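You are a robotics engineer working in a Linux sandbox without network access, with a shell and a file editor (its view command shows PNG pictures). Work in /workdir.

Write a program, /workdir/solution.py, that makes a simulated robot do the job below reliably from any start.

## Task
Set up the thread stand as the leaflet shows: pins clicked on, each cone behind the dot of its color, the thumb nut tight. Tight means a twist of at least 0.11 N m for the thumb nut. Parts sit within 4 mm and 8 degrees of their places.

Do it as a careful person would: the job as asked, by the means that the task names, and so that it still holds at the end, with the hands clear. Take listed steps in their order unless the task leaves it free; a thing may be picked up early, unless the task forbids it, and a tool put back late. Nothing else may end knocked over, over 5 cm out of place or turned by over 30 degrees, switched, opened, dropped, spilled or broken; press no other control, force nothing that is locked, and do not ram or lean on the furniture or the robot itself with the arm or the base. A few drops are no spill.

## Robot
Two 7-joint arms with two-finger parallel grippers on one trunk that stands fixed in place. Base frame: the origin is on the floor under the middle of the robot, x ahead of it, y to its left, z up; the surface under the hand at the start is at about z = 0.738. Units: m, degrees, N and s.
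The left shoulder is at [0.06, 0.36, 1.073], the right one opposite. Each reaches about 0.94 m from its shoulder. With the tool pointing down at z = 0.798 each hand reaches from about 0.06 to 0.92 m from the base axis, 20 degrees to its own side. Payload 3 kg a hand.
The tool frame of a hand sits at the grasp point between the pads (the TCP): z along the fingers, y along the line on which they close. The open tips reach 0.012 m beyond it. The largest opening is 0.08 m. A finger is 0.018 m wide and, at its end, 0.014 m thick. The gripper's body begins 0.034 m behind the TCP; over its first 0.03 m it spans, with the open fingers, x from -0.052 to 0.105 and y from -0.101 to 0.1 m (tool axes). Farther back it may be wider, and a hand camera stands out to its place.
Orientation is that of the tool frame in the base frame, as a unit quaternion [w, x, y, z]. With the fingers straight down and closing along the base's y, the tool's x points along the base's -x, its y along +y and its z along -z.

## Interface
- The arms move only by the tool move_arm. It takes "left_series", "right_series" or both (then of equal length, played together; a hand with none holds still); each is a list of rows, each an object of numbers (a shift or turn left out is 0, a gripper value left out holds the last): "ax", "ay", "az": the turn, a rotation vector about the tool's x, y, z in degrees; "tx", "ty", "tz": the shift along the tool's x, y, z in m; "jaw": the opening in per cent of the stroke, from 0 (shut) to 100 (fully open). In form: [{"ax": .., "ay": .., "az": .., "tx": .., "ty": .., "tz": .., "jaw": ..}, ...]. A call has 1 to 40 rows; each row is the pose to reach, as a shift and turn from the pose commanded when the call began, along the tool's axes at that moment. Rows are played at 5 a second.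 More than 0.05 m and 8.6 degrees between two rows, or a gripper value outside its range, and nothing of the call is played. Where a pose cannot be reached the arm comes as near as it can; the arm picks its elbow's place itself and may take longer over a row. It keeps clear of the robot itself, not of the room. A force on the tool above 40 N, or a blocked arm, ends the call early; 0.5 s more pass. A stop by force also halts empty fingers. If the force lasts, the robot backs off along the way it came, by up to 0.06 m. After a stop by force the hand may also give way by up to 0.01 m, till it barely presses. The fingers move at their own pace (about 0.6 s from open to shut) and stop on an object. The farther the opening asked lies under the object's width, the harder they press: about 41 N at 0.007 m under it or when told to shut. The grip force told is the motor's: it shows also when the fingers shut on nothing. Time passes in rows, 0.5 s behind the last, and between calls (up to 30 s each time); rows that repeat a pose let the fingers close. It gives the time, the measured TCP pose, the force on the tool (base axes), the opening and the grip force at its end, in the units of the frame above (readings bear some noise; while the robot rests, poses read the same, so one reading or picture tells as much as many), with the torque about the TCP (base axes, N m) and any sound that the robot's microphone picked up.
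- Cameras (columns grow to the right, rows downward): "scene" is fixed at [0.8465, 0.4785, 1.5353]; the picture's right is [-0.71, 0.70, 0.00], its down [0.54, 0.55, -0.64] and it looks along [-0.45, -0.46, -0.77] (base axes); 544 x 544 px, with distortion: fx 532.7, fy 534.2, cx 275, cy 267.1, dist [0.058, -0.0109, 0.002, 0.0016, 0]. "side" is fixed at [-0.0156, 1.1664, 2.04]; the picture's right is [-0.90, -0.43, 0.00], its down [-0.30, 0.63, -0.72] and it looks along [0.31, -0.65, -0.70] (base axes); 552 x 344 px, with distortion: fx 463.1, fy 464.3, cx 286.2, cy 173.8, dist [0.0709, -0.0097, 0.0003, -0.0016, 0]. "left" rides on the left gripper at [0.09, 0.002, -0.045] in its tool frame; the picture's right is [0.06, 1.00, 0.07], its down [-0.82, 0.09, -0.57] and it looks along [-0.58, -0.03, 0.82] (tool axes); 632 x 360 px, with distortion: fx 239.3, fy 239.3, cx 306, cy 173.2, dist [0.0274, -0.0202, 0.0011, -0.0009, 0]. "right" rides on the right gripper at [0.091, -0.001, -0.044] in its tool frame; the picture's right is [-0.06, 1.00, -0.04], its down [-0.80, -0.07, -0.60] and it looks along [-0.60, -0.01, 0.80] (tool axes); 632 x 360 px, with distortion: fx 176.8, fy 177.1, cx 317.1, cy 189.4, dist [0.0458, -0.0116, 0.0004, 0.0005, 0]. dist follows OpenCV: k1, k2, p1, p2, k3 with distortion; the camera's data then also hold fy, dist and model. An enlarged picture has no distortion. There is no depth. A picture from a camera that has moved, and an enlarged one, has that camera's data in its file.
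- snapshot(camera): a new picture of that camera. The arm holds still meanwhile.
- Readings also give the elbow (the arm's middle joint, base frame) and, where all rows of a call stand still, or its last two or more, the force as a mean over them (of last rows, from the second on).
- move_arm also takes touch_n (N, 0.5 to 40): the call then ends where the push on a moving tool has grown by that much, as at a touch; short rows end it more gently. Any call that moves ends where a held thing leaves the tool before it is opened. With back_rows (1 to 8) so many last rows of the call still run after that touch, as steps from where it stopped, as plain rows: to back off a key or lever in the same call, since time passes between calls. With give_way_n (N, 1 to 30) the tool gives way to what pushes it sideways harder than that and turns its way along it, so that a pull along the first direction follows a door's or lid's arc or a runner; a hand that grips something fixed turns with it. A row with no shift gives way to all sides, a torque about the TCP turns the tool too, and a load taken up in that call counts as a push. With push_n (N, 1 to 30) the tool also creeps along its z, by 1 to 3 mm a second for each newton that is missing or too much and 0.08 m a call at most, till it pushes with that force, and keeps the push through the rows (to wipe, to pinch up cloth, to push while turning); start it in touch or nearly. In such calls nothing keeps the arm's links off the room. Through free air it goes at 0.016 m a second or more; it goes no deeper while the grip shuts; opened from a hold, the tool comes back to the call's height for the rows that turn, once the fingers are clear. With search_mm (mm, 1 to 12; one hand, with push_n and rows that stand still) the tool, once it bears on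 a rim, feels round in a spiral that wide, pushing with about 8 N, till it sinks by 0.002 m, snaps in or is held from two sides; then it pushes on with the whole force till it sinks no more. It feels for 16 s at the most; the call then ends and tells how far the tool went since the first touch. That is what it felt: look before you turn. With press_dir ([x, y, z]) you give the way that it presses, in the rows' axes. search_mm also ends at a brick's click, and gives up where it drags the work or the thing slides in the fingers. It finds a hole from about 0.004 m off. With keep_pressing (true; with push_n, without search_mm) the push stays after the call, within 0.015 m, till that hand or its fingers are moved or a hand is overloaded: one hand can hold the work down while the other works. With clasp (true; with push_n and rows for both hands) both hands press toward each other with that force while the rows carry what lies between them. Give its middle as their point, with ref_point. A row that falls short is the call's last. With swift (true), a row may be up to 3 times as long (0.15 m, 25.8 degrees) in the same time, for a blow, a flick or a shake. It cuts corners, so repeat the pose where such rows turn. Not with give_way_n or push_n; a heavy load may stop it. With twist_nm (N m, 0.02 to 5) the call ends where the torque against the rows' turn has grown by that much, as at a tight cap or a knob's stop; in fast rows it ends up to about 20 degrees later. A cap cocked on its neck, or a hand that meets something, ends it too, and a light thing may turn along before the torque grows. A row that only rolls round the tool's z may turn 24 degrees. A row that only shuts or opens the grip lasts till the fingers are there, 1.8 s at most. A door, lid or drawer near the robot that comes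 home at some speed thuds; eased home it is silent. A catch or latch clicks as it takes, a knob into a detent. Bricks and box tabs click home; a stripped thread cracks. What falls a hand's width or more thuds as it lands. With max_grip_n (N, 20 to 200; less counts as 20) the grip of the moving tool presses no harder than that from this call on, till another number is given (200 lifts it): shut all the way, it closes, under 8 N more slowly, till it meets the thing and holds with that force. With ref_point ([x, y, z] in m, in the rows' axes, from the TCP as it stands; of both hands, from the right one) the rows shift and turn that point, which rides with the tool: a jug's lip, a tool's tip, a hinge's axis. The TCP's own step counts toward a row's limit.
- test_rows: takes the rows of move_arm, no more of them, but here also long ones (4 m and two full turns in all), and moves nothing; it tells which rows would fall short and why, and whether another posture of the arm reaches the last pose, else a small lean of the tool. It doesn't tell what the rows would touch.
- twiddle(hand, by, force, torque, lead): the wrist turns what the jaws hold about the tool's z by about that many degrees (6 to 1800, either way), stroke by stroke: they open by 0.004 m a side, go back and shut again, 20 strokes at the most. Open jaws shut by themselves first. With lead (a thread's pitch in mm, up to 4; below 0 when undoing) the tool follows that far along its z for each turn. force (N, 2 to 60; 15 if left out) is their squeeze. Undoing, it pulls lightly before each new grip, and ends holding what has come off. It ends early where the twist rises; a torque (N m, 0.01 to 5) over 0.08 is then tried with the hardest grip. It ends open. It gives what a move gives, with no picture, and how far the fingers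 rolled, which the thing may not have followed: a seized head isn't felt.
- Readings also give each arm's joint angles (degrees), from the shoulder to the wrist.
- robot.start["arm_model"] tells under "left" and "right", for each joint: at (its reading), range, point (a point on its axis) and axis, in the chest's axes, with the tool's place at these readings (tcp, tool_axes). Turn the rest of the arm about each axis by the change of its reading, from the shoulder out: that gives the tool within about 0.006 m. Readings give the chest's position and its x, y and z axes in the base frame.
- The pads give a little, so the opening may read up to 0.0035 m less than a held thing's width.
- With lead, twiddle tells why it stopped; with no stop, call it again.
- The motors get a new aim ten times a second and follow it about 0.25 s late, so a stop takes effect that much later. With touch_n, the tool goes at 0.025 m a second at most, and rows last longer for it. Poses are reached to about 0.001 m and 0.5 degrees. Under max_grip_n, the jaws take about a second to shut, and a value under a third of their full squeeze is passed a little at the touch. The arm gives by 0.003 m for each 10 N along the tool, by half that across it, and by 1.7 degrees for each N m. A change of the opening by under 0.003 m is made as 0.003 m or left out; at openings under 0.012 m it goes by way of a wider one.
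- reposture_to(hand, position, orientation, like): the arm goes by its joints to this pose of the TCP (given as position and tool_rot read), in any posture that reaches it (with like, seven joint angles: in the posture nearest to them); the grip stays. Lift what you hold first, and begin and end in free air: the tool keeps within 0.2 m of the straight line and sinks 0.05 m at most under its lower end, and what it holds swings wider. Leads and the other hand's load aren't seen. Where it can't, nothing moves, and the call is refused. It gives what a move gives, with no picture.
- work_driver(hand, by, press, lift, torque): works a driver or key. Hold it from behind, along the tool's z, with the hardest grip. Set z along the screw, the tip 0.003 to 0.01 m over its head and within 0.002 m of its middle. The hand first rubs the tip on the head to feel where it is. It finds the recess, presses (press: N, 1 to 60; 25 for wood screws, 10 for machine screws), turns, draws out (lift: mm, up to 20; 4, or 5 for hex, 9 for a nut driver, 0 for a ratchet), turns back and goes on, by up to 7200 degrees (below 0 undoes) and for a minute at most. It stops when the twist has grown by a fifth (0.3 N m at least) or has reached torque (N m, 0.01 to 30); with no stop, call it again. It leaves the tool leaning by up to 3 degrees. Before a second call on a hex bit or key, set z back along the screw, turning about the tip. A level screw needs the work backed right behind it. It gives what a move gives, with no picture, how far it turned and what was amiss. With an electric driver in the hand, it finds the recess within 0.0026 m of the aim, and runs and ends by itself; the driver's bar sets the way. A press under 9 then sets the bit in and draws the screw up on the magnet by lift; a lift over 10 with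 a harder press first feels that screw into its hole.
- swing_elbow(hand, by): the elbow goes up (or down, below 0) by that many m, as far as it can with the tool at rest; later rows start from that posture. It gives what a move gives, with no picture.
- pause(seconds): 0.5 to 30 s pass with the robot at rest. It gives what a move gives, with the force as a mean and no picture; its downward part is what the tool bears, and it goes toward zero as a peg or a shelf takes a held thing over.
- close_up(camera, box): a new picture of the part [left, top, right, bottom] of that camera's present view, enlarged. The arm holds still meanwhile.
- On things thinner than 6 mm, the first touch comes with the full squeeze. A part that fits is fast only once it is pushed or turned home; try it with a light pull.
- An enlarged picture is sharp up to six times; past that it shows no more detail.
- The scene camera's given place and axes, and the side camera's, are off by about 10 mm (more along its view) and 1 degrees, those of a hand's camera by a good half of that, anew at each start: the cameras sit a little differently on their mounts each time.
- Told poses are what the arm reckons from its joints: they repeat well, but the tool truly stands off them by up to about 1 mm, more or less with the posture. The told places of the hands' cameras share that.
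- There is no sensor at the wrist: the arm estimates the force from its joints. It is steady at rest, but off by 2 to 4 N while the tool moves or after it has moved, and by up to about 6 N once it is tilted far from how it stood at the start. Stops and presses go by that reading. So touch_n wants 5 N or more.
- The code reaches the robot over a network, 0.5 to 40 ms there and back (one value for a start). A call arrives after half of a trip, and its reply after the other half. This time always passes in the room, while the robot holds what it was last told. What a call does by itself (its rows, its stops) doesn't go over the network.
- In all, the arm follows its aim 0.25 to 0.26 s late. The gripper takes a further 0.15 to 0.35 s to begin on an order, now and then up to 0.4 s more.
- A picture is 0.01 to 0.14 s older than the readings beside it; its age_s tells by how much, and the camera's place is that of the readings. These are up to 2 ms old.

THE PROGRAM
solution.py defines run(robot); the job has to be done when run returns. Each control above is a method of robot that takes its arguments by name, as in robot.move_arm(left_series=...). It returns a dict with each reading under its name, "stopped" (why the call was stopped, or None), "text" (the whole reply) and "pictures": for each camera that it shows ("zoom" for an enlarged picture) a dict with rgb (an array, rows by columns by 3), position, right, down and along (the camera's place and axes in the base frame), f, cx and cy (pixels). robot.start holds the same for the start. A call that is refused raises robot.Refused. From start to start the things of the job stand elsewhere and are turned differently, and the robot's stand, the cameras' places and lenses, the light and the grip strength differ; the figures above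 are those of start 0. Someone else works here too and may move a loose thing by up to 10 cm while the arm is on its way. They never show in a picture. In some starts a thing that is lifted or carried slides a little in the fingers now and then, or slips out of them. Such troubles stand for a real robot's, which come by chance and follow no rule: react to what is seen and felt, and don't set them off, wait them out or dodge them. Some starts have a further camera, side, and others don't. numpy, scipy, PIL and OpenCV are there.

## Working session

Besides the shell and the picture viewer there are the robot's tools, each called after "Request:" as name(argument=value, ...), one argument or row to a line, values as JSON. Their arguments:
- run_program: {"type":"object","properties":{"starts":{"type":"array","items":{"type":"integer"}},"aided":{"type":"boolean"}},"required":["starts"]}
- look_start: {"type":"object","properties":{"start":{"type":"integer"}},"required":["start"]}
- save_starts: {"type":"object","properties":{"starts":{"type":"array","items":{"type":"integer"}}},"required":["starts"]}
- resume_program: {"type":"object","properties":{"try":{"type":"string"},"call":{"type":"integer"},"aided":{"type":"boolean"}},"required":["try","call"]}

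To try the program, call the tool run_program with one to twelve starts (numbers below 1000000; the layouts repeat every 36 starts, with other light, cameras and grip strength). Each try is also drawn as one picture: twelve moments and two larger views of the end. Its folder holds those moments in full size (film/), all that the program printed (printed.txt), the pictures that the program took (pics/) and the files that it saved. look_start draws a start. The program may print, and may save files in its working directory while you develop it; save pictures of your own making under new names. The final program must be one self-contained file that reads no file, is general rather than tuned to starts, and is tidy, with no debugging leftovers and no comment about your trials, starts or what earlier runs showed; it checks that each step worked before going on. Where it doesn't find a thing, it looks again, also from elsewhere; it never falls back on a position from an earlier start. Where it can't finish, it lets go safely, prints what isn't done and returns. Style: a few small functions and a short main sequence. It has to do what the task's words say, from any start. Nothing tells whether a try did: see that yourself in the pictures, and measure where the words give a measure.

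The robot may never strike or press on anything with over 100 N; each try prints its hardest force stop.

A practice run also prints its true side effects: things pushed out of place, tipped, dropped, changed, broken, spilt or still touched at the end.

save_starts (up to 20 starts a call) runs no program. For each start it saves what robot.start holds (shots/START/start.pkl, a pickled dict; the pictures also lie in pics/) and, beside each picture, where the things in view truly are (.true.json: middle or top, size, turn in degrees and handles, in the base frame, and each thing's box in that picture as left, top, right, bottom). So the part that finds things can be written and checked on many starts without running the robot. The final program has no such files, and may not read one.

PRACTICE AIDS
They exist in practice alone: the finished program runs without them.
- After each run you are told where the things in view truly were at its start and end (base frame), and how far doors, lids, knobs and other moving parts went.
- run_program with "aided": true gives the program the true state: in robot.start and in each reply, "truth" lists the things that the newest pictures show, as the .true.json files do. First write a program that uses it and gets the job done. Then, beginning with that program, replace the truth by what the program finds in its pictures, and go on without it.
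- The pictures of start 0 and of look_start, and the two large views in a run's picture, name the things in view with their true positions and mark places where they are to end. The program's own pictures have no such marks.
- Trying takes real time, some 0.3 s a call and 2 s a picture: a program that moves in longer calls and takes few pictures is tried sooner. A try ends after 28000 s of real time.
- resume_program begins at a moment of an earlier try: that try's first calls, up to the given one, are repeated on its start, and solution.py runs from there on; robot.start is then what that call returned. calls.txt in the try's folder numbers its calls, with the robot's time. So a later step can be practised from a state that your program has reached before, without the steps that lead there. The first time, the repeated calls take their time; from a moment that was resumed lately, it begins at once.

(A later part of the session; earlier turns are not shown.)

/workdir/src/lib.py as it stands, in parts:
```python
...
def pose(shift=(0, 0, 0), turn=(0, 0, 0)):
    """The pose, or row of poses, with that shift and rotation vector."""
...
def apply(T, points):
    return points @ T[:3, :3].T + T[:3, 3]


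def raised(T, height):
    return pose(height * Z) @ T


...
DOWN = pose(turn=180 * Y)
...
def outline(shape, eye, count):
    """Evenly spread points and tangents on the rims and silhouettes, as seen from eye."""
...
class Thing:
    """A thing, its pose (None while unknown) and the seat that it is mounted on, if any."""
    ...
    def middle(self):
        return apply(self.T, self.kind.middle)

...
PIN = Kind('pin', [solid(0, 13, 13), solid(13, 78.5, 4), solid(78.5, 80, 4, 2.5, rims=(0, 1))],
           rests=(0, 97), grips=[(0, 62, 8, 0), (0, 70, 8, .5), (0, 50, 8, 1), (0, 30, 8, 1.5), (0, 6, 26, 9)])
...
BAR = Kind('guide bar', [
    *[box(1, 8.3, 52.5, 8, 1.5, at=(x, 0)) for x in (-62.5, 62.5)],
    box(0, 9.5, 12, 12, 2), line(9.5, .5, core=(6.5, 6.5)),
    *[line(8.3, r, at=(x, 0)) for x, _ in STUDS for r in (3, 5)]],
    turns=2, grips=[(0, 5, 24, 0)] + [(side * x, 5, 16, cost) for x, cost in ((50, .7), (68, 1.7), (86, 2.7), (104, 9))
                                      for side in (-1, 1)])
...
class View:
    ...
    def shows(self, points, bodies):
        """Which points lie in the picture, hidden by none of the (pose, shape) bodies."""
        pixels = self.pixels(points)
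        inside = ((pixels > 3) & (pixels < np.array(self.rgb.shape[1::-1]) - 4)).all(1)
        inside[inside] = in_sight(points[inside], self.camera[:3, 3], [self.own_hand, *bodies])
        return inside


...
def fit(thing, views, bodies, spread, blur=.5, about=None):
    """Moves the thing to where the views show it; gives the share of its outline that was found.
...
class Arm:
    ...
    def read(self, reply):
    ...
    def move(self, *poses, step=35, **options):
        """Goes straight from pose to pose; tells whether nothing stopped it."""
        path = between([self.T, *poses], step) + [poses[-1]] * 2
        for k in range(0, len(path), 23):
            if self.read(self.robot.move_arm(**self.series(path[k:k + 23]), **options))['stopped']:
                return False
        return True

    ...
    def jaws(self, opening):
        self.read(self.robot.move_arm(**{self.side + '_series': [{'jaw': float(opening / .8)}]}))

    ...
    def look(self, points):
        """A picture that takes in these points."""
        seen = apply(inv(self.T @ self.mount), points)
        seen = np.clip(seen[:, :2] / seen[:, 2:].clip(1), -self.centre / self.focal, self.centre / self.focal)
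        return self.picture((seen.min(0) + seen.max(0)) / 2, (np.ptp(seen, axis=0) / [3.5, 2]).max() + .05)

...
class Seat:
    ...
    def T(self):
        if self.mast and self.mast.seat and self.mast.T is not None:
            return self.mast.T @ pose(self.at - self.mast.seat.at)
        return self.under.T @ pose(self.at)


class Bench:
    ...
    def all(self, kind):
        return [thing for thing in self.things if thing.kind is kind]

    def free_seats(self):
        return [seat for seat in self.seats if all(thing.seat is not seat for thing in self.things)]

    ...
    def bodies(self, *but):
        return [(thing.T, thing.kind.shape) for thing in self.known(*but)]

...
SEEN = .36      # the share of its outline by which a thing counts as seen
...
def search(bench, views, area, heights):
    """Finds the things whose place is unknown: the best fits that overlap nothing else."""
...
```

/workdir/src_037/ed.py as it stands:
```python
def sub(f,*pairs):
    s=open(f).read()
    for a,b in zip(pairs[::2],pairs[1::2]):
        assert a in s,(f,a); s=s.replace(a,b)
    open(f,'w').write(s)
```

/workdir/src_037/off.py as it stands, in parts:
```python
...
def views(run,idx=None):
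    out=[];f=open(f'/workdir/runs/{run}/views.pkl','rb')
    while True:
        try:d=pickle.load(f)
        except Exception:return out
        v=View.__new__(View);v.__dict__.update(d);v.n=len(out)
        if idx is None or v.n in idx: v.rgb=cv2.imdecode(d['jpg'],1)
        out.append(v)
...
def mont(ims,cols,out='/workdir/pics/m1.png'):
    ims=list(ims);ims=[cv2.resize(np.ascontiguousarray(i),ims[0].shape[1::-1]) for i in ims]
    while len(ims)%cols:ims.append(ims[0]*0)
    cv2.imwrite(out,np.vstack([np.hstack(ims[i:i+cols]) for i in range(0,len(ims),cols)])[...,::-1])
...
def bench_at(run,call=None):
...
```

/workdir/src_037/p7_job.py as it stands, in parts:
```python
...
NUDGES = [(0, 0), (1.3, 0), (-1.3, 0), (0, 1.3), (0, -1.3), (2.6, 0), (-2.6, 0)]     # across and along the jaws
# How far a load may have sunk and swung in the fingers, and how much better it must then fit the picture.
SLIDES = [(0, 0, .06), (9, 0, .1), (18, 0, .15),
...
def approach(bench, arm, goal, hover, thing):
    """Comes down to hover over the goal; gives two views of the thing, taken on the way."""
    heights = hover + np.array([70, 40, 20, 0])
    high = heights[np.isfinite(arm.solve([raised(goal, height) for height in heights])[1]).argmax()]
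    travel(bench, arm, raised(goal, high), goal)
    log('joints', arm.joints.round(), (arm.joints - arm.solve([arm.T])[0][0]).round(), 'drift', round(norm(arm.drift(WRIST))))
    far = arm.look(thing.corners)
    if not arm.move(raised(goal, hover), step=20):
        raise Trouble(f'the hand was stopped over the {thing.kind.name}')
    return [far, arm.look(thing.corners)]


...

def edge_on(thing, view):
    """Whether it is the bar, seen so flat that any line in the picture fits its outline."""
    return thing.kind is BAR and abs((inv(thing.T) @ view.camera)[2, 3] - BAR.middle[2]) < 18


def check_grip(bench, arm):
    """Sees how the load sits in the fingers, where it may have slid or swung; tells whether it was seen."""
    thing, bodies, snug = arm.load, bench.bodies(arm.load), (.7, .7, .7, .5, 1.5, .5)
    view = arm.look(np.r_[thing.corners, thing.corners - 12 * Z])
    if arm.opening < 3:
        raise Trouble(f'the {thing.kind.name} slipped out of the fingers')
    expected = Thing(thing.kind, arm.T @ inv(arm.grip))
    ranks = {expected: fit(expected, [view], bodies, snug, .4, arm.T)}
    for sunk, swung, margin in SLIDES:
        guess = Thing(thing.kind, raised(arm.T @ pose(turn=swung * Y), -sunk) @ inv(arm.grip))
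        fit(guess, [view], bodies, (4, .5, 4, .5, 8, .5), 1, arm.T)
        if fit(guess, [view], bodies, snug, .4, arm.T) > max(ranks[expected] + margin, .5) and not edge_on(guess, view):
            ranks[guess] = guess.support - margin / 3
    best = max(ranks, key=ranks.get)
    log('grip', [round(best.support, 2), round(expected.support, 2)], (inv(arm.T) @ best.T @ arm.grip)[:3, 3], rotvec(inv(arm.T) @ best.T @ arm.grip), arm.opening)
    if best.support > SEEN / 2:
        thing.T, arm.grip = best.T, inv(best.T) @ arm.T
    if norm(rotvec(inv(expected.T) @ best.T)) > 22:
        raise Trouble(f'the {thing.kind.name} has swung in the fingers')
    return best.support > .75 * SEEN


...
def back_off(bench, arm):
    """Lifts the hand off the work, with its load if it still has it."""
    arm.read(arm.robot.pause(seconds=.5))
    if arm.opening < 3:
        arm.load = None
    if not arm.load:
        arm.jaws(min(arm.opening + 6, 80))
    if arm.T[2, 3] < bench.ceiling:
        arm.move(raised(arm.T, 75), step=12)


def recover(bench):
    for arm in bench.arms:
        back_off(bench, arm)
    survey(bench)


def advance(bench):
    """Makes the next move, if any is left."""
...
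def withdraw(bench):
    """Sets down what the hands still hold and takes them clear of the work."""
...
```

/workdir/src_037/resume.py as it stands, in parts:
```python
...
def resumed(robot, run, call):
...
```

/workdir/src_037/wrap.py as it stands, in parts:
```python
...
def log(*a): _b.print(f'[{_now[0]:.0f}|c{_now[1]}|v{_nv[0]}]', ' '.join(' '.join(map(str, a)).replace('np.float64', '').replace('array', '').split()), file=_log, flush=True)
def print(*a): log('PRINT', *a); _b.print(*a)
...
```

View /workdir/pics/m1.png

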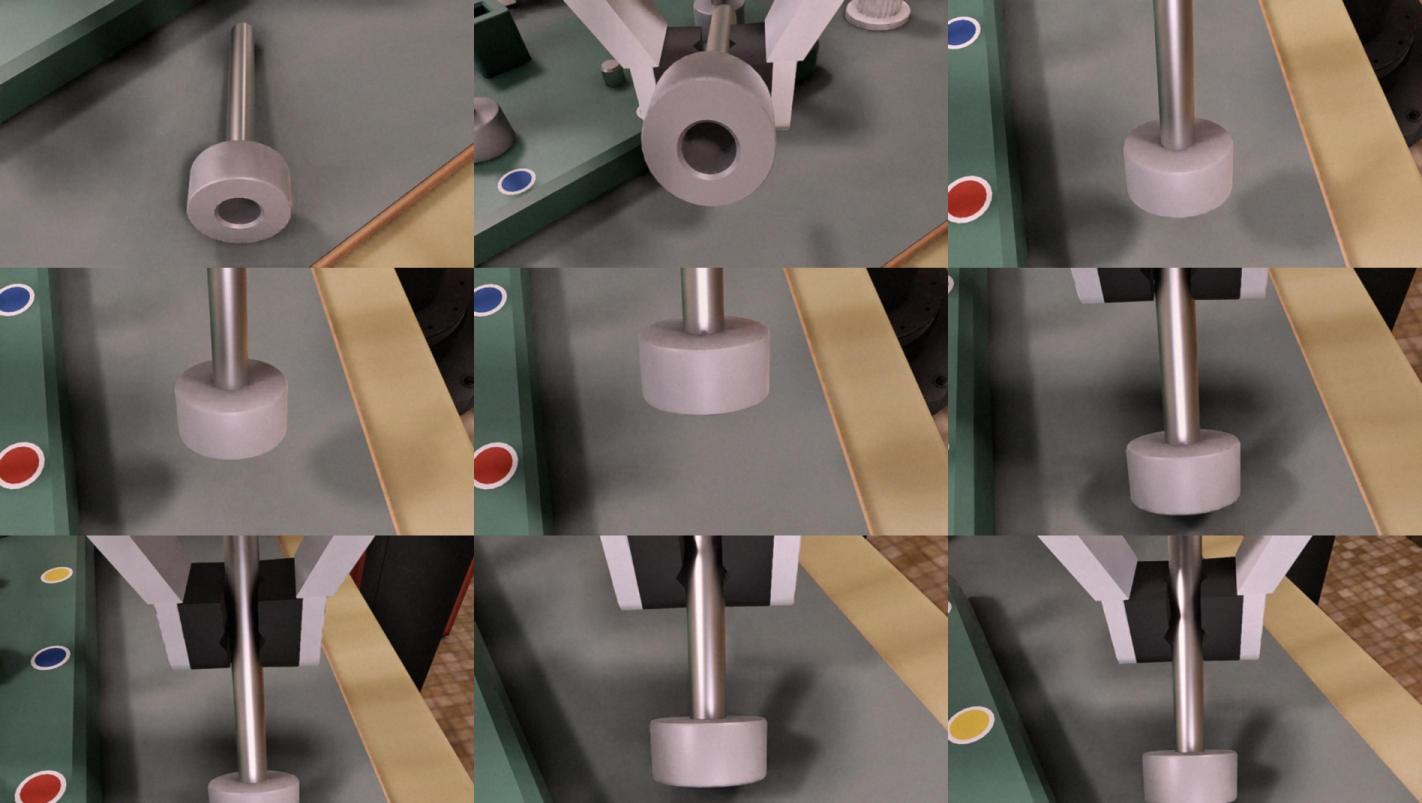

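```bash
cd /workdir/src; cat p2_vision.py p2b_search.py p5_find.py; cat ed.py
```

```text
# ---------------------------------------------------------------- seeing

class View:
    """An enlarged picture, the pose of its camera, and the hand that stands before it."""

    def __init__(self, picture, camera, own_hand):
        self.rgb = cv2.GaussianBlur(picture['rgb'], (0, 0), .7)
        self.lens = np.array([[picture['f'], 0, picture['cx']], [0, picture['f'], picture['cy']], Z])
        self.camera, self.own_hand = camera, own_hand

    def pixels(self, points):
        seen = apply(self.lens @ inv(self.camera)[:3], points)
        return (seen[..., :2] / np.maximum(seen[..., 2:], 1)).astype('f4')

    def shades(self, points):
        """The logarithm of the colour at a grid of points."""
        rgb = cv2.remap(self.rgb, self.pixels(points), None, cv2.INTER_LINEAR, borderMode=cv2.BORDER_REPLICATE)
        return np.log(rgb + np.float32(40))

    def shows(self, points, bodies):
        """Which points lie in the picture, hidden by none of the (pose, shape) bodies."""
        pixels = self.pixels(points)
        inside = ((pixels > 3) & (pixels < np.array(self.rgb.shape[1::-1]) - 4)).all(1)
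        inside[inside] = in_sight(points[inside], self.camera[:3, 3], [self.own_hand, *bodies])
        return inside


def in_sight(points, eye, bodies):
    """Which points have a free line to the eye."""
    free = np.ones(len(points), bool)
    shares = np.r_[np.geomspace(.002, .1, 12), np.arange(.13, .9, .03)]
    rays = points[:, None] + (eye - points)[:, None] * shares[:, None]
    for T, shape in bodies:
        local, corners = apply(inv(T), rays), rings(shape, 16).reshape(-1, 3)
        near = ((local > corners.min(0)) & (local < corners.max(0))).all(-1)
        free[np.nonzero(near)[0][gap(shape, local[near]) < -.1]] = False
    return free


def edges(view, thing, bodies, reach):
    """The thing's visible outline: points, normals, and offsets and strengths of edges beside them."""
    eye = view.camera[:3, 3]
    points, tangents = outline(thing.kind.shape, apply(inv(thing.T), eye), int(100 + 3 * thing.kind.radius))
    points, tangents = apply(thing.T, points), tangents @ thing.T[:3, :3].T
    seen = view.shows(points, [(thing.T, thing.kind.shape), *bodies])
    if not seen.any():
        return None
    points, rays = points[seen], unit(eye - points[seen])
    normals = unit(np.cross(tangents[seen], rays))
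    step = max(np.median((points - eye) @ view.camera[:3, 2]) / view.lens[0, 0], reach / 25)
    count = int(reach / step) + 4
    offsets = step * np.arange(-count, count + 1)
    grid = points[:, None] + normals[:, None] * offsets[:, None]
    a, b, c = (view.shades(grid + k * step * np.cross(normals, rays)[:, None]) for k in (-1.5, 0, 1.5))
    mean = (a + b + c) / 3
    across, along = norm(mean[:, 2:] - mean[:, :-2], axis=2), norm(c - a, axis=2)[:, 2:-2]
    before, peak, after = across[:, :-2], across[:, 1:-1], across[:, 2:]
    strength = (peak > before) * (peak >= after) * (along < .7 * peak) * peak ** 2 / (peak ** 2 + .07 ** 2)
    place = offsets[2:-2] + step * np.clip((after - before) / np.maximum(2 * peak - before - after, 1e-6), -1, 1) / 2
    best = np.argsort(-strength, 1)[:, :5]
    return points, normals, np.take_along_axis(place, best, 1), np.take_along_axis(strength, best, 1)


def settle(slopes, offsets, strength, starts, home, spread, blurs):
    """From each start, slides the outline onto the edges; gives the best motion and its support."""
    motions, stiffness = starts, len(slopes) / 200 / spread ** 2
    for blur in blurs:
        pull = strength * np.exp(-.5 * ((offsets - (motions @ slopes.T)[..., None]) / blur) ** 2)
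        aims, weights = offsets[np.arange(len(slopes)), pull.argmax(2)], pull.max(2)
        weighted = slopes.T * weights[:, None]
        motions = np.linalg.solve(weighted @ slopes + np.diag(stiffness),
                                  weighted @ aims[..., None] + (stiffness * home)[:, None])[..., 0]
    best = (weights.mean(1) - .003 * (((motions - home) / spread) ** 2).sum(1)).argmax()
    return motions[best], weights[best].sum() / max(len(slopes), 60)


def fit(thing, views, bodies, spread, blur=.5, about=None):
    """Moves the thing to where the views show it; gives the share of its outline that was found.

    spread: how far it may be off, as shifts and turns in the frame `about` (level, if left out).
    """
    about = pose(thing.middle) if about is None else about
    spread, moved, dice = np.array(spread, float), np.zeros(6), np.random.default_rng(0)
    for share, tries in ((1, 12), (.4, 6), (.1, 1)):
        reach = 3 * blur + 2.5 * share * spread[:3].max()
        found = [e for e in (edges(view, thing, bodies, reach) for view in views) if e]
        if not found:
            thing.support = 0
            break
        points, normals, offsets, strength = map(np.concatenate, zip(*found))
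        normals = normals @ about[:3, :3]
        slopes = np.c_[normals, np.radians(np.cross(apply(inv(about), points), normals))]
        starts = np.r_[np.zeros((1, 6)), dice.normal(size=(tries - 1, 6)) * spread * share]
        blurs = np.geomspace(reach / 3, blur, 8)
        motion, thing.support = settle(slopes, offsets, strength, starts, -moved, spread, blurs)
        thing.T = about @ pose(motion[:3], motion[3:]) @ inv(about) @ thing.T
        moved += motion
    return thing.support


class Relief:
    """The edges in several views, laid on level planes, to search the table for a shape."""

    def __init__(self, views, area, cell):
        self.cell, self.size = cell, (1120 // cell, 720 // cell)
        self.grid = area @ np.diag([self.cell, self.cell, 1, 1]) @ pose([-self.size[0] / 2, -self.size[1] / 2, 0])
        self.maps = [(self.edge_map(view), apply(inv(self.grid), view.camera[:3, 3])) for view in views]
        self.layers = {}

    def edge_map(self, view):
        """For each cell of the table: the edge's doubled direction, and whether the view shows it."""
        fine = self.grid @ np.diag([.5, .5, 1, 1]) @ pose([-.5, -.5, 0])
        warp = inv((view.lens @ (inv(view.camera) @ fine)[:3])[:, [0, 1, 3]]), (2 * self.size[0], 2 * self.size[1])
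        shades = cv2.warpPerspective(np.log(view.rgb + np.float32(40)), *warp)
        shown = cv2.erode(cv2.warpPerspective(np.ones(view.rgb.shape[:2], 'u1'), *warp), np.ones((7, 7)))
        slope = ((cv2.Scharr(shades, -1, 1, 0) + 1j * cv2.Scharr(shades, -1, 0, 1)) ** 2).sum(2) * shown
        slope /= cv2.GaussianBlur(abs(slope), (0, 0), 2) + .6
        field = cv2.GaussianBlur(np.dstack([slope.real, slope.imag, shown]), (0, 0), .8)
        return cv2.resize(field, self.size, interpolation=cv2.INTER_AREA).astype('f2')

    def layer(self, height):
        """The mean of the views' edges, if all that they show were at this height."""
        if height not in self.layers:
            total = 0
            for field, eye in self.maps:
                share = height / eye[2]
                total += cv2.warpAffine(field.astype('f4'), np.c_[np.eye(2) * (1 - share), eye[:2] * share], self.size)
            self.layers[height] = np.pad((total[..., 0] + 1j * total[..., 1]) / (total[..., 2] + 1), 80)
        return self.layers[height]

    def scores(self, points, tangents):
        """How well the outline fits at each cell; its edges must show in every direction."""
        phases = (tangents[:, 1] + 1j * tangents[:, 0]) ** 2
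        groups = np.round(np.angle(phases / phases[0]) / np.pi).astype(int) % 2
        sums = np.zeros((2, *self.size[::-1]), 'c8')
        for point, phase, group in zip(points, phases, groups):
            x, y = 80 + np.round(point[:2] / self.cell).astype(int)
            sums[group] += self.layer(4 * round(point[2] / 4))[y:y + self.size[1], x:x + self.size[0]] * complex(phase)
        return np.sqrt(sums.real.clip(0).prod(0)) / len(points)

    def candidates(self, kind, tilt, height, count, in_block=False):
        """The likeliest poses of a shape that rests at that tilt, that high over the table."""
        rest = raised(resting(kind, tilt), height)
        shape = np.r_[kind.shape, BLOCK.shape] if in_block else kind.shape
        eye = apply(inv(rest), 600 * Z)
        points, tangents = outline(shape, eye, 130)
        tangents = tangents @ rest[:3, :3].T
        seen = in_sight(points, eye, [(np.eye(4), shape)]) & (abs(tangents[:, 2]) < .9)
        points, tangents = apply(rest, points[seen]), tangents[seen]
        step = 30 if kind.turns > 4 and tilt < 30 else 75 * self.cell / kind.radius
        yaws = np.arange(0, 360 / (1 if tilt else kind.turns), step)
        best, which = np.zeros((2, *self.size[::-1]))
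        for yaw in yaws:
            turned = pose(turn=yaw * Z)
            score = self.scores(apply(turned, points), apply(turned, tangents))
            which[score > best], best = yaw, np.maximum(best, score)
        ys, xs = np.nonzero((best == cv2.dilate(best, np.ones((9, 9)))) & (best > 0))
        top = np.argsort(-best[ys, xs])[:count]
        return [pose(apply(self.grid, np.array([x, y, 0])), which[y, x] * Z + swing(X, unit(self.grid[:3, 0]))) @ rest
                for x, y in zip(xs[top], ys[top])]


# ---------------------------------------------------------------- finding things

SEEN = .36      # the share of its outline by which a thing counts as seen


def spot_base(arm, near):
    """The base as the camera sees it from where the hand is, and the view; None if it isn't there."""
    relief = Relief([arm.picture((0, 0), .7)], pose(near, 90 * Z), 4)
    for T in relief.candidates(BASE, 0, 2, 5):
        view = arm.look(apply(T, BASE.corners))
        ways = [Thing(BASE, T @ pose(turn=turn * Z)) for turn in (0, 180)]
        for base in ways:
            fit(base, [view], [], (3, 3, 12, .5, .5, 1.5), .8, pose(T[:3, 3], swing(Z, (view.camera - T)[:3, 3])))
            fit(base, [view], [], (1, 1, 2, 1, 1, 1))
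        base = max(ways, key=lambda way: way.support)
        if base.support > SEEN:
            return base, view
    return None


def find_base(bench):
    """Looks down from one place after another until the base shows."""
    for x, out, arm in product((480, 600, 380), (.5, 1.3), bench.arms):
        y = out * arm.shoulder[1]
        for _ in tour(bench, arm, [pose([x, y, bench.ceiling + 100]) @ DOWN @ pose(turn=15 * Y)]):
            if sighting := spot_base(arm, [x + 100, y, bench.floor]):
                bench.move_base(upright(sighting[0].T))
                return
    raise Trouble('the base was not found')


def calibrate(bench, arm):
    """Finds how the camera truly sits on the hand, from views of the base; tells whether they agree."""
    rough, marks = bench.base.T, BASE.skin[::40]
    stations = [T for aside in (-.6, .6) for T in viewpoints(bench, arm, rough[:3, 3], 4, 38, aside)]
    sightings = [s for _ in tour(bench, arm, stations) if (s := spot_base(arm, rough[:3, 3] - PLATE * Z))]
    if len(sightings) < 5:
        return False

    def expected(x, view):
        return inv(view.camera @ pose(x[:3], x[3:6])) @ rough @ pose(x[6:9], x[9:])

    def misses(x):
        return 400 * np.ravel([unit(apply(expected(x, view), marks)) - unit(apply(inv(view.camera) @ base.T, marks))
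                               for base, view in sightings])

    for _ in range(3):
        best = least_squares(misses, np.zeros(12), loss='soft_l1', f_scale=.3)
        for base, view in sightings:
            base.T = view.camera @ expected(best.x, view)
            fit(base, [view], [], (1, 1, 1, .3, .3, .3))
    if best.fun.std() > .6 or np.percentile([base.support for base, _ in sightings], 25) < SEEN:
        return False
    arm.mount = arm.mount @ pose(best.x[:3], best.x[3:6])
    bench.base.T = upright(rough @ pose(best.x[6:9], best.x[9:]))
    bench.floor = bench.base.T[2, 3] - PLATE
    return True


def upright(T, about=(0, 0, 0)):
    """The pose, tipped about a point of its own until its z axis is plumb."""
    return T @ pose(about, swing(Z, T[2, :3])) @ inv(pose(about))


def refit(bench, thing, views, spread=1.5, blur=.7):
    """Fits a loose thing; tells whether it was seen."""
    turn = 60 * spread / thing.kind.radius
    fit(thing, views, bench.bodies(thing), (spread, spread, 1.5, 2, 2, turn), blur)
    if thing.T[2, 2] > .997 and thing.kind is not BAR:
        thing.T = upright(thing.T, thing.kind.middle)
    return thing.support > SEEN


def follow_base(bench, views, depth=1.2):
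    """Fits the base, and moves all that is mounted along; tells whether it was seen."""
    base = Thing(BASE, bench.base.T)
    seen = fit(base, views, bench.bodies(bench.base), (3, 3, depth, .1, .1, depth)) > .75 * SEEN
    if seen:
        bench.move_base(upright(base.T))
    log('base', round(base.support, 2), bench.base.T[:3, 3], rotvec(base.T))
    return seen


def colour(views, points, bodies):
    """The middling shade of these points in the views that show them; brightness counts little in it."""
    shade = np.median(np.concatenate([view.shades(points[None])[0, view.shows(points, bodies)] for view in views]), 0)
    return shade - .75 * shade.mean()


def search(bench, views, area, heights):
    """Finds the things whose place is unknown: the best fits that overlap nothing else."""
    missing, guesses = [thing for thing in bench.things if thing.T is None and thing.kind is not BLOCK], []
    fine, coarse = Relief(views, area, 2), Relief(views, area, 4)
    for kind, height in product(dict.fromkeys(thing.kind for thing in missing), heights):
        relief, count = coarse if kind is LEAFLET else fine, 16 if bench.mat else 7 + len(bench.all(kind))
        poses = [seat.T for seat in bench.seats if seat.kind is kind and bench.mat]
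        for tilt in kind.rests:
            poses += relief.candidates(kind, tilt, height + {BAR: 6, LEAFLET: -3}.get(kind, 0), count)
        if kind in MASTS:
            poses += relief.candidates(kind, 0, height, count, in_block=True)
        guesses += [guess for T in poses if refit(bench, guess := Thing(kind, T), views, relief.cell)]
    for guess in sorted(guesses, key=lambda guess: -guess.support):
        for thing in missing:
            if thing.T is None and thing.kind is guess.kind and not overlaps(bench, guess):
                thing.T, thing.support = guess.T, guess.support
    for block, (mast,) in zip(bench.all(BLOCK), map(bench.all, MASTS)):
        if block.T is None:
            block.T = mast.T


def overlaps(bench, thing):
    """Whether the thing takes up the room of a known one."""
    if any(seat.kind is thing.kind and is_seated(thing, seat) for seat in bench.free_seats()):
        return any(other.kind is thing.kind and norm(other.middle - thing.middle) < 10 for other in bench.known())
    if gap(BASE.shape, apply(inv(bench.base.T), thing.middle)) < 2:
        return True
    margins = {other: -1.5 if other is bench.base else 1.5 for other in bench.known(thing, *bench.all(BLOCK))}
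    return any((gap(a.kind.shape, apply(inv(a.T) @ b.T, b.kind.skin)) < margin).mean() > .15
               for other, margin in margins.items() for a, b in ((thing, other), (other, thing)))


def review(bench, views):
    """Forgets the place of whatever is no longer seen there."""
    if not follow_base(bench, views):
        find_base(bench)
        follow_base(bench, views, 4)
    for thing in bench.known(bench.base, *bench.all(BLOCK), *bench.covered(), *[arm.load for arm in bench.arms]):
        if not refit(bench, thing, views):
            thing.T = None


def read_colours(bench, views):
    """Notes the colour of each cone's thread and of the dot before each cone's seat."""
    thread = CONE.skin[abs(CONE.skin[:, 2] - 40) < 20]
    for cone in bench.all(CONE):
        if cone.T is not None and not cone.seat and not bench.carrier(cone):
            cone.colour = colour(views, apply(cone.T, thread), bench.bodies())
    for seat, dot in zip([seat for seat in bench.seats if seat.kind is CONE], DOTS):
        if seat.colour is None:
            points = rings(np.array([line(.2, 2.5, at=dot)]), 8)[0, 0]
            seat.colour = colour(views, apply(bench.base.T, points), bench.bodies())


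def survey(bench):
    """Looks over the whole table, from more and more places, until every thing is found."""
    area = raised(bench.base.T, -PLATE) @ pose(turn=Z * 180 * (bench.base.T[0, 1] < 0))
    for count, slant, heights in ((2, 25, [0]), (3, 35, [0, PLATE]), (4, 30, [0, PLATE])):
        views = []
        for point in apply(area, np.array([(260, 0, 0), (0, -40, 0), (0, 200, 0), (-260, 0, 0)])):
            arm = min(bench.workers, key=lambda arm: norm(arm.shoulder - point))
            for _ in tour(bench, arm, viewpoints(bench, arm, point, count, slant)):
                views += arm.look_around()
        review(bench, views)
        search(bench, views, area, heights)
        read_colours(bench, views)
        log('survey', [(t.kind.name, round(float(t.support), 2) if t.T is not None else None) for t in bench.things])
        if len(bench.known()) == len(bench.things):
            break
    for thing in bench.things:
        if thing.seat and not is_seated(thing, thing.seat):
            thing.seat = None


def get_bearings(bench):
    """Calibrates the cameras of the arms that reach the work, and finds the parts."""
    find_base(bench)
    for arm in sorted(bench.arms, key=lambda arm: norm(arm.shoulder - bench.base.middle)):
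        if norm(arm.shoulder - bench.base.middle) < 930 and (calibrate(bench, arm) or calibrate(bench, arm)):
            bench.workers.append(arm)
    if not bench.workers:
        raise Trouble('the base was not seen clearly')
    survey(bench)
    bench.mat = ConvexHull(bench.cloud(*bench.all(LEAFLET))[:, :2])
    bench.blocked = obstacles(thing for thing in bench.known() if thing.kind is BAR)


def sub(f,*pairs):
    s=open(f).read()
    for a,b in zip(pairs[::2],pairs[1::2]):
        assert a in s,(f,a); s=s.replace(a,b)
    open(f,'w').write(s)
```

```bash
cd /workdir/src; ls -t | head -30; ls ../runs | tail -30 | tr '\n' ' '; grep -l "resume\|bench_at\|scene_" *.py | head -20; tail -45 ../runs/036_*/solution.py
```

```text
t1.py
lib.py
x1.py
b5.py
p5_find.py
p2b_search.py
p3_arm.py
wrap.py
p7_job.py
p4_bench.py
resume.py
off.py
sim.py
p6_plan.py
b4.py
b3.py
b2.py
replay.py
x2.py
pics.py
seq.py
p2_vision.py
b1.py
a.py
rawpic.py
balk.py
g.py
oldgrip.py
raw.py
stop.py
032_start271 033_start271 034_start262 034_start266 034_start271 035_start272 035_start273 035_start274 035_start275 035_start276 035_start277 035_start278 035_start279 035_start280 035_start298 035_start302 035_start307 036_start271 037_start302430 037_start35283 037_start424041 037_start550336 037_start626330 037_start735905 037_start770221 037_start815579 037_start873864 037_start876128 037_start916421 037_start939130 b3.py
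b4.py
b5.py
drop.py
exp.py
g.py
off.py
resume.py
sim.py
t1.py
wrap.py
x1.py
            e = [l for l in r['text'].split('\n') if l.startswith(('heard',))]
            if r.get('stopped') or e: log(n, 'STOP' if r.get('stopped') else '', str(r.get('stopped') or '')[:160], e or '')
            if n == 'test_rows' and 'fall short' in r['text']: log('short', r['text'][-260:])
            if n == 'twiddle': log([l for l in r['text'].split('\n') if not l.startswith(('time', 'left', 'right', 'chest', 'stops so'))])
            return r
        return f
_pic = Arm.picture
def _picture(s, aim, half):
    v = _pic(s, aim, half); v.n = _nv[0]; _nv[0] += 1
    _pk.dump(dict(jpg=cv2.imencode('.jpg', v.rgb, [cv2.IMWRITE_JPEG_QUALITY, 98, cv2.IMWRITE_JPEG_SAMPLING_FACTOR, 0x111111])[1], lens=v.lens, camera=v.camera, own_hand=v.own_hand, side=s.side, time=_now[0], truth=s.robot.truth, opening=s.opening), _VIEWS); _VIEWS.flush()
    return v
Arm.picture = _picture
_halts = [0]
def halt(n):
    if n > HALTS: raise SystemError('too many troubles')
HALTS = 4
def describe(b, p):
    _pk.dump(dict(call=_now[1], floor=b.floor, things=[(t.kind.name, t.T, t.support) for t in b.things], seat=[b.seats.index(t.seat) if t.seat else None for t in b.things], colours=[t.colour for t in b.things + b.seats], mat=b.mat.points, supports=b.blocked, mounts={a.side: a.mount for a in b.workers}), open(f'scene_{_now[1]}.pkl', 'wb'))
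    a = np.degrees(np.arccos(np.clip(-p.grip[2, 2], -1, 1))) * np.sign(p.grip[2, 0])
    return f"{p.thing.kind.name} {p.thing.middle.round()} {p.arm.side} lean {a:.0f} grip {p.grip[:3, 3].round(1)} open {p.opening} cost {p.cost:.0f} -> {p.seat.at if p.seat.under is b.base else ('spot', p.seat.T[:3, 3].round())}"
_run = run
def run(robot):
    _pk.dump(robot.start, open('start.pkl', 'wb'))
    try: _run(_Robot(robot))
    except Exception: print(_tb.format_exc()[-400:])
    log('cpu', round(_t.process_time()))
import pickle as _pk2
def resumed(robot, run, call):
    now, sc = robot.start, _pk2.load(open(f'/workdir/runs/{run}/scene_{call}.pkl', 'rb'))
    robot.start = _pk2.load(open(f'/workdir/runs/{run}/start.pkl', 'rb')); _pk2.dump(robot.start, open('start.pkl', 'wb'))
    b = _Bench(robot); b.floor = sc['floor']; b.mat = ConvexHull(sc['mat']); b.blocked = sc['supports']
    for t, (n, T, s), k in zip(b.things, sc['things'], sc['seat']): t.T, t.support, t.seat = T, s, None if k is None else b.seats[k]
    for t, c in zip(b.things + b.seats, sc['colours']): t.colour = c
    now = robot.pause(seconds=.5)
    for a in b.arms:
        a.read(now)
        if a.side in sc['mounts']: a.mount = sc['mounts'][a.side]; b.workers.append(a)
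    return b
_Bench = Bench

def _run(robot):
    b = resumed(robot, '034_start271', 114); arm = b.arms[0]; goal = arm.T
    print(arm.joints)
    travel(b, arm, goal, raised(goal, -60))
    print(arm.joints, arm.solve([goal])[0], norm(arm.T - goal), arm.opening)
```

```bash
cd /workdir/src; python - <<'E'
import glob,re,collections,numpy as np
D=collections.defaultdict(list)
for f in glob.glob('../runs/03[57]_*/log.txt')+glob.glob('../runs/02[69]_*/log.txt'):
    k=None
    for l in open(f):
        if m:=re.search(r'PLAN ([a-z ]+) \[',l): k=m[1]
        if m:=re.search(r'\] grip \[\(?([\d.]+)',l): D[k].append(float(m[1]))
for k,v in D.items(): print(k,len(v),np.percentile(v,[0,2,5,25,50]).round(2),sum(x<.4 for x in v))
E
```

```text
pin 286 [0.18 0.2  0.62 0.7  0.74] 7
holder 187 [0.61 0.62 0.65 0.69 0.71] 0
cone 188 [0.64 0.68 0.7  0.75 0.78] 0
lower mast 47 [0.71 0.72 0.73 0.77 0.86] 0
upper mast 47 [0.55 0.6  0.6  0.69 0.71] 0
guide bar 58 [0.47 0.52 0.53 0.6  0.63] 0
thumb nut 53 [0.68 0.71 0.71 0.75 0.78] 0
```

```bash
cd /workdir/src; python - <<'E'
from ed import sub
sub('p7_job.py',
'''    if not arm.move(raised(goal, hover), step=20):
''','''    if not arm.move(raised(goal, hover), step=20, **({'touch_n': 15} if arm.load else {})):
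''',
'''def edge_on(thing, view):
    """Whether it is the bar, seen so flat that any line in the picture fits its outline."""
    return thing.kind is BAR and abs((inv(thing.T) @ view.camera)[2, 3] - BAR.middle[2]) < 18
''','''def fit_load(bench, arm, guess, view):
    """Fits a rough guess of the load; gives its support, but none to a bar seen so flat that any line fits it."""
    for spread, blur in (((4, .5, 4, .5, 8, .5), 1), (SNUG, .4)):
        fit(guess, [view], bench.bodies(arm.load), spread, blur, arm.T)
    edge_on = guess.kind is BAR and abs((inv(guess.T) @ view.camera)[2, 3] - BAR.middle[2]) < 18
    return 0 if edge_on else guess.support


def seek_load(bench, arm):
    """Looks for the load in all the ways that it can hang between the pads; gives those that fit well."""
    kind = arm.load.kind
    guesses = [Thing(kind, arm.T @ pose(turn=swung * Y) @ inv(raised(arm.grip, height - arm.grip[2, 3])))
               for swung, height in product(range(-90, 91, 15), np.arange(5, 2 * kind.middle[2], 10))]
    view = arm.look(np.concatenate([guess.corners for guess in guesses]))
    return [guess for guess in guesses if fit_load(bench, arm, guess, view) > .45]
''',
'''    thing, bodies, snug = arm.load, bench.bodies(arm.load), (.7, .7, .7, .5, 1.5, .5)
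''','''    thing = arm.load
''',
'''fit(expected, [view], bodies, snug, .4, arm.T)''','''fit(expected, [view], bench.bodies(thing), SNUG, .4, arm.T)''',
'''        fit(guess, [view], bodies, (4, .5, 4, .5, 8, .5), 1, arm.T)
        if fit(guess, [view], bodies, snug, .4, arm.T) > max(ranks[expected] + margin, .5) and not edge_on(guess, view):
            ranks[guess] = guess.support - margin / 3
''','''        if fit_load(bench, arm, guess, view) > max(ranks[expected] + margin, .5):
            ranks[guess] = guess.support - margin / 3
    if max(ranks.values()) < SEEN:
        ranks |= {guess: guess.support for guess in seek_load(bench, arm)}
''',
'''# How far a load may''','''SNUG = (.7, .7, .7, .5, 1.5, .5)        # how far a load that has kept its place may be off, in the tool frame
# How far a load may''',
'''    arm.read(arm.robot.pause(seconds=.5))
    if arm.opening < 3:
        arm.load = None
    if not arm.load:
        arm.jaws(min(arm.opening + 6, 80))
    if arm.T[2, 3] < bench.ceiling:
        arm.move(raised(arm.T, 75), step=12)
''','''    for _ in range(2):
        arm.read(arm.robot.pause(seconds=.5))
        if arm.opening < 3:
            arm.load = None
        if not arm.load:
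            arm.jaws(min(arm.opening + 6, 80))
        if arm.T[2, 3] > bench.ceiling or arm.move(raised(arm.T, 75), step=12):
            break
    if arm.load:
        with suppress(Trouble):
            check_grip(bench, arm)
''')
sub('wrap.py','HALTS = 4','HALTS = 6')
E
../build.sh wrap.py
cat > t2.py <<'E'
from off import *
run='037_start550336'
idx=[105,138,171,172,173,213,214]
V=views(run,idx)
b=bench_at(run,357); arm=b.arms[0]; pin=[t for t in b.all(PIN) if not t.seat][0]
b0=bench_at(run,273); 
for i in idx:
    v=V[i]; arm.T=v.own_hand[0]; arm.load=pin; arm.opening=7
    arm.grip=pose([-3.2,0,29.6])@DOWN@pose(turn=-98*Y)
    arm.look=lambda p:v
    t=time.process_time();g=seek_load(b,arm);g.sort(key=lambda x:-x.support)
    print(i,round(time.process_time()-t,1),[(round(float(x.support),2),(inv(x.T)@arm.T)[:3,3].round(1),np.degrees(np.arccos(x.T[2,2])).round()) for x in g[:3]])
E
python t2.py; cat resume.py
```

```text
105 2.2 [(0.78, array([-2.9,  0.5,  6.9]), np.float64(166.0)), (0.78, array([-1.5,  0.5,  7.6]), np.float64(164.0)), (0.77, array([-1.2,  0.4,  9.9]), np.float64(161.0))]
138 2.1 [(0.73, array([-7.8, -0.2, 74.1]), np.float64(27.0)), (0.73, array([-7.7, -0.2, 74.4]), np.float64(27.0)), (0.73, array([-7.6, -0.2, 74.4]), np.float64(27.0))]
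171 2.1 [(0.74, array([-4.4, -0.1, 56.5]), np.float64(36.0)), (0.74, array([-4.5, -0.1, 56.5]), np.float64(36.0)), (0.74, array([-4.3, -0.1, 56.4]), np.float64(36.0))]
172 4.1 [(0.83, array([-3.4,  0.3, 55.3]), np.float64(36.0)), (0.83, array([-3.4,  0.3, 55.3]), np.float64(36.0)), (0.83, array([-3.3,  0.3, 55.3]), np.float64(36.0))]
173 5.8 [(0.74, array([-3.3,  0.5, 32. ]), np.float64(168.0)), (0.69, array([-4.9,  0.2, 55.7]), np.float64(36.0)), (0.68, array([-5.2,  0.2, 55.8]), np.float64(36.0))]
213 4.9 [(0.8, array([-1.3, -0.1, 48.9]), np.float64(48.0)), (0.8, array([-1.3, -0.1, 48.9]), np.float64(48.0)), (0.8, array([-1.4, -0.1, 48.9]), np.float64(48.0))]
214 5.7 [(0.76, array([-3.1, -0.1, 49.5]), np.float64(52.0)), (0.76, array([-2.2, -0.1, 49.5]), np.float64(51.0)), (0.74, array([-1. , -0. , 48.9]), np.float64(48.0))]
import pickle as _pk2
def resumed(robot, run, call):
    now, sc = robot.start, _pk2.load(open(f'/workdir/runs/{run}/scene_{call}.pkl', 'rb'))
    robot.start = _pk2.load(open(f'/workdir/runs/{run}/start.pkl', 'rb')); _pk2.dump(robot.start, open('start.pkl', 'wb'))
    b = _Bench(robot); b.floor = sc['floor']; b.mat = ConvexHull(sc['mat']); b.blocked = sc['supports']
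    for t, (n, T, s), k in zip(b.things, sc['things'], sc['seat']): t.T, t.support, t.seat = T, s, None if k is None else b.seats[k]
    for t, c in zip(b.things + b.seats, sc['colours']): t.colour = c
    now = robot.pause(seconds=.5)
    for a in b.arms:
        a.read(now)
        if a.side in sc['mounts']: a.mount = sc['mounts'][a.side]; b.workers.append(a)
    return b
_Bench = Bench
```

```bash
cd /workdir/src; python - <<'E'
from ed import sub
sub('p7_job.py',
'''between the pads; gives those that fit well."""''','''between the pads; gives the one that explains most."""''',
'''    return [guess for guess in guesses if fit_load(bench, arm, guess, view) > .45]
''','''    return max(guesses, key=lambda guess: fit_load(bench, arm, guess, view) ** 2
               * view.shows(apply(guess.T, kind.skin), []).mean())
''',
'''    if max(ranks.values()) < SEEN:
        ranks |= {guess: guess.support for guess in seek_load(bench, arm)}
    best = max(ranks, key=ranks.get)
''','''    best = max(ranks, key=ranks.get)
    if best.support < SEEN and (guess := seek_load(bench, arm)).support > .45:
        best = guess
''',
'''    edge_on = guess.kind is BAR and abs((inv(guess.T) @ view.camera)[2, 3] - BAR.middle[2]) < 18
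    return 0 if edge_on else guess.support
''','''    if guess.kind is BAR and abs((inv(guess.T) @ view.camera)[2, 3] - BAR.middle[2]) < 18:
        guess.support = 0
    return guess.support
''')
E
../build.sh wrap.py
sed -i 's/g=seek_load(b,arm);g.sort(key=lambda x:-x.support)/g=[seek_load(b,arm)]/' t2.py; python t2.py
cat > x1.py <<'E'

def _run(robot):
    b = resumed(robot, '037_start550336', 357); arm = b.arms[0]
    pin = [t for t in b.all(PIN) if not t.seat][0]
    arm.load, arm.grip = pin, pose([-3.2,0,29.6])@DOWN@pose(turn=-98*Y); pin.T = arm.T @ inv(arm.grip)
    recover(b)
    for _ in range(3):
        if b.free_seats()[0].kind is PIN: advance(b)
    withdraw(b)
E
../build.sh wrap.py resume.py x1.py
```

```text
105 2.2 [(0.76, array([-8.4, -0.2, 79.8]), np.float64(28.0))]
138 2.2 [(0.73, array([-7.8, -0.2, 74.1]), np.float64(27.0))]
171 2.0 [(0.74, array([-4.4, -0.1, 56.5]), np.float64(36.0))]
172 4.1 [(0.83, array([-3.4,  0.3, 55.3]), np.float64(36.0))]
173 5.8 [(0.69, array([-4.9,  0.2, 55.7]), np.float64(36.0))]
213 4.9 [(0.8, array([-1.3, -0.1, 48.9]), np.float64(48.0))]
214 5.9 [(0.76, array([-3.1, -0.1, 49.5]), np.float64(52.0))]
```

Request:
resume_program(
  try="037_start550336",
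  call=286,
)

```text
start 550336: the program ran to its end; ended at 595 s after 94 calls; force stops 0; side effects: none; picture: runs/038_start550336/film.png
truly, at the start (base frame, m): thread stand base middle [0.707, 0.031, 0.763], turned -130.0 degrees; cone holder middle [0.481, -0.251, 0.762], turned -20.0 degrees; red thread cone middle [0.939, 0.212, 0.781], turned 21.0 degrees; cone holder middle [0.473, -0.171, 0.762], turned 161.0 degrees; blue thread cone middle [0.902, 0.147, 0.781], turned -16.0 degrees; cone holder middle [0.543, -0.097, 0.762], turned -59.0 degrees; yellow thread cone middle [0.845, 0.296, 0.781], turned -114.0 degrees; cone holder middle [0.673, -0.273, 0.759], turned 24.0 degrees; black thread cone middle [0.822, 0.219, 0.781], turned 64.0 degrees; lower mast middle [0.577, -0.288, 0.799], turned 139.0 degrees; upper mast middle [0.633, -0.231, 0.806], turned 55.0 degrees; thread guide bar middle [0.801, -0.097, 0.753], turned 32.0 degrees; spool pin middle [0.716, 0.196, 0.752], turned 41.0 degrees; spool pin middle [0.659, 0.138, 0.752], turned 22.0 degrees; spool pin middle [0.606, 0.09, 0.752], turned -82.0 degrees; spool pin middle [0.546, 0.034, 0.752], turned 171.0 degrees
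truly, at the end (base frame, m): thread stand base middle [0.707, 0.031, 0.763], turned -130.0 degrees; cone holder middle [0.481, -0.251, 0.762], turned -20.0 degrees; red thread cone middle [0.939, 0.212, 0.781], turned 21.0 degrees; cone holder middle [0.473, -0.171, 0.762], turned 161.0 degrees; blue thread cone middle [0.902, 0.147, 0.781], turned -16.0 degrees; cone holder middle [0.543, -0.097, 0.762], turned -59.0 degrees; yellow thread cone middle [0.845, 0.296, 0.781], turned -114.0 degrees; cone holder middle [0.673, -0.273, 0.759], turned 24.0 degrees; black thread cone middle [0.822, 0.219, 0.781], turned 64.0 degrees; lower mast middle [0.577, -0.288, 0.799], turned 139.0 degrees; upper mast middle [0.633, -0.231, 0.806], turned 55.0 degrees; thread guide bar middle [0.801, -0.097, 0.753], turned 32.0 degrees; spool pin middle [0.715, 0.067, 0.801], turned 110.0 degrees; spool pin middle [0.757, 0.119, 0.801], turned 96.0 degrees; spool pin middle [0.616, 0.109, 0.783], turned 51.0 degrees; spool pin middle [0.629, -0.032, 0.801], turned -101.0 degrees
        ~~~~^^^^^^^^^^^^^^^
  File "solution.py", line 1447, in _run
    if b.free_seats()[0].kind is PIN: advance(b)
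                                      ~~~~~~~^^^
  File "solution.py", line 1307, in advance
    take(bench, plan)
    ~~~~^^^^^^^^^^^^^
  File "solution.py", line 1110, in take
    raise Trouble(f'the {thing.kind.name} did not come up')
<run_path>.Trouble: the pin did not come up
```

```bash
cd /workdir/src; cut -c1-200 ../runs/038_start550336/log.txt | grep -v "elbow\|swung \["; python - <<'E'
from off import *
V=views('038_start550336');print(len(V))
mont([V[i].rgb[::-1,::-1] for i in (0,1,len(V)-4,len(V)-3,len(V)-2,len(V)-1)],3)
im=cv2.imread('/workdir/pics/m1.png');cv2.imwrite('/workdir/pics/m1.png',cv2.resize(im,None,fx=.7,fy=.7,interpolation=cv2.INTER_AREA))
E
```

```text
[465|c5|v2] grip [(0.71), (0.19)] [19.3 0. 46.1] [ 0.1 -68.3 -0.2] 7.2
[550|c73|v34] base 0.61 [707.3 31.9 761.2] [ 0. 0. -130.3]
[550|c73|v34] survey [('base', 0.0), ('leaflet', 0.74), ('block', 0.0), ('block', 0.0), ('pin', 0.69), ('holder', 0.76), ('cone', 0.79), ('pin', 0.75), ('holder', 0.68), ('cone', 0.69), ('pin', 0.67),
[550|c73|v34] PLAN pin [ 816. 222. 1050.] left lean -30 grip [-9.2 -0.2 79.2] open 16 cost 5 -> ('spot', ([616., 109., 743.]))
[566|c75|v34] joints [ -14. 28. 34. 111. 18. 51. -111.] [-19. 3. 20. 1. -12. -3. 7.] drift 11
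[570|c79|v37] grip [(0.73), (0.6)] [ 2.4 -0.1 2. ] [-0.1 -6.9 0. ] 7.2
[573|c80|v37] lower [0.2 0.1 1.3] [1.5 0.2 1.2]
[575|c81|v37] lower [-0.3 0.1 -0.2] [ 1.8 -0.6 1.4]
[578|c84|v38] sits 0.83 [-0. 0.5 -1.3] [-0. 0. 0.2]
[578|c84|v38] PLAN pin [616. 109. 782.] left lean -0 grip [ 0. 0. 62.] open 19 cost 3 -> [ 33 -18 0]
[586|c87|v38] joints [ -0. 22. 26. 113. -13. 48. -112.] [-15. 2. 16. -0. -8. 1. 6.] drift 8
[587|c90|v40] sight 0.83 [-0.2 -0.1 -0.4] [ 0. -0. 0.] over floor -1.5
[591|c91|v40] lower [-0.4 0.6 0.7] [ 0.9 -0.1 2.6]
[594|c93|v40] move_arm STOP stopped in row 10 (left hand): the held thing left the tool; the commanded pose is now the measured one
[595|c94|v40] PRINT ~~~~^^^^^^^^^^^^^^^ File "solution.py", line 1447, in _run if b.free_seats()[0].kind is PIN: advance(b) ~~~~~~~^^^ File "solution.py", line 1307, in advance take(bench, plan) ~~~~^
[595|c94|v40] cpu 26
40
```

View /workdir/pics/m1.png

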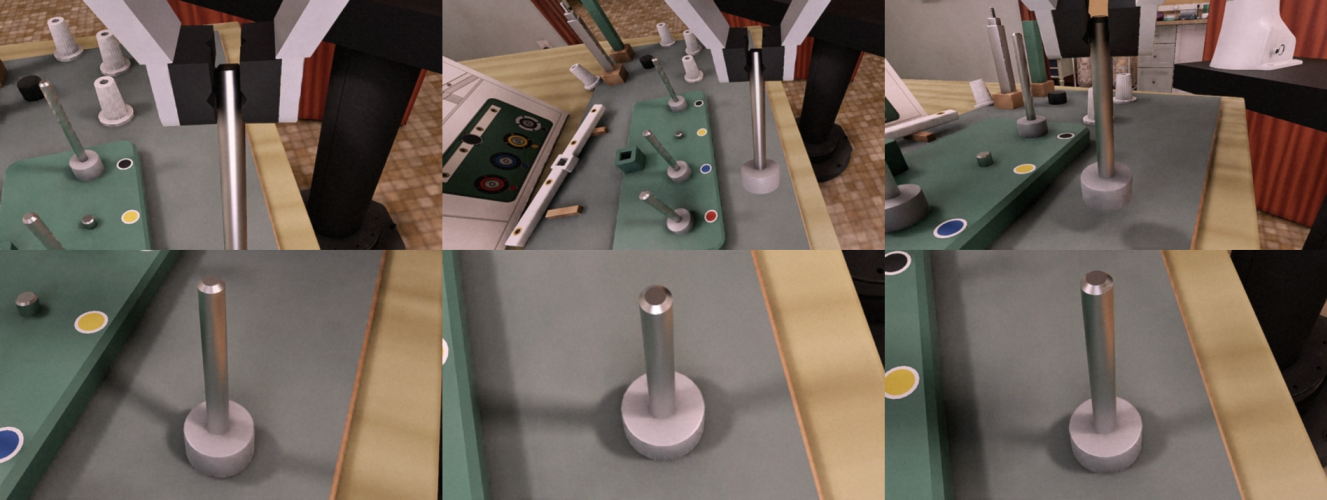

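```bash
cd /workdir/src; ../build.sh wrap.py; grep -l "left the tool" ../runs/*/log.txt | sed 's/.*runs\///;s/\/log.txt//' | awk -F_start '{a[$2]=a[$2]" "$1} END{for(k in a) print k, "layout", k%36, ":", a[k]}' | sort -n | tr '\n' ';'; grep -l "lost its load\|slipped\|swung\|come up" ../runs/031*/printed.txt
```

```text
2 layout 2 :  014;7 layout 7 :  016 021;18 layout 18 :  022;21 layout 21 :  022;23 layout 23 :  021;24 layout 24 :  023;25 layout 25 :  023;26 layout 26 :  023;27 layout 27 :  023;28 layout 28 :  023;30 layout 30 :  023;101 layout 29 :  024;102 layout 30 :  024;104 layout 32 :  025;105 layout 33 :  024;135 layout 27 :  028;137 layout 29 :  028;272 layout 20 :  035;273 layout 21 :  035;274 layout 22 :  035;298 layout 10 :  035;302 layout 14 :  035;550336 layout 4 :  037 038;770221 layout 1 :  037;876128 layout 32 :  037;../runs/031_start262/printed.txt
../runs/031_start264/printed.txt
../runs/031_start265/printed.txt
../runs/031_start266/printed.txt
../runs/031_start268/printed.txt
../runs/031_start271/printed.txt
../runs/031_start283/printed.txt
```

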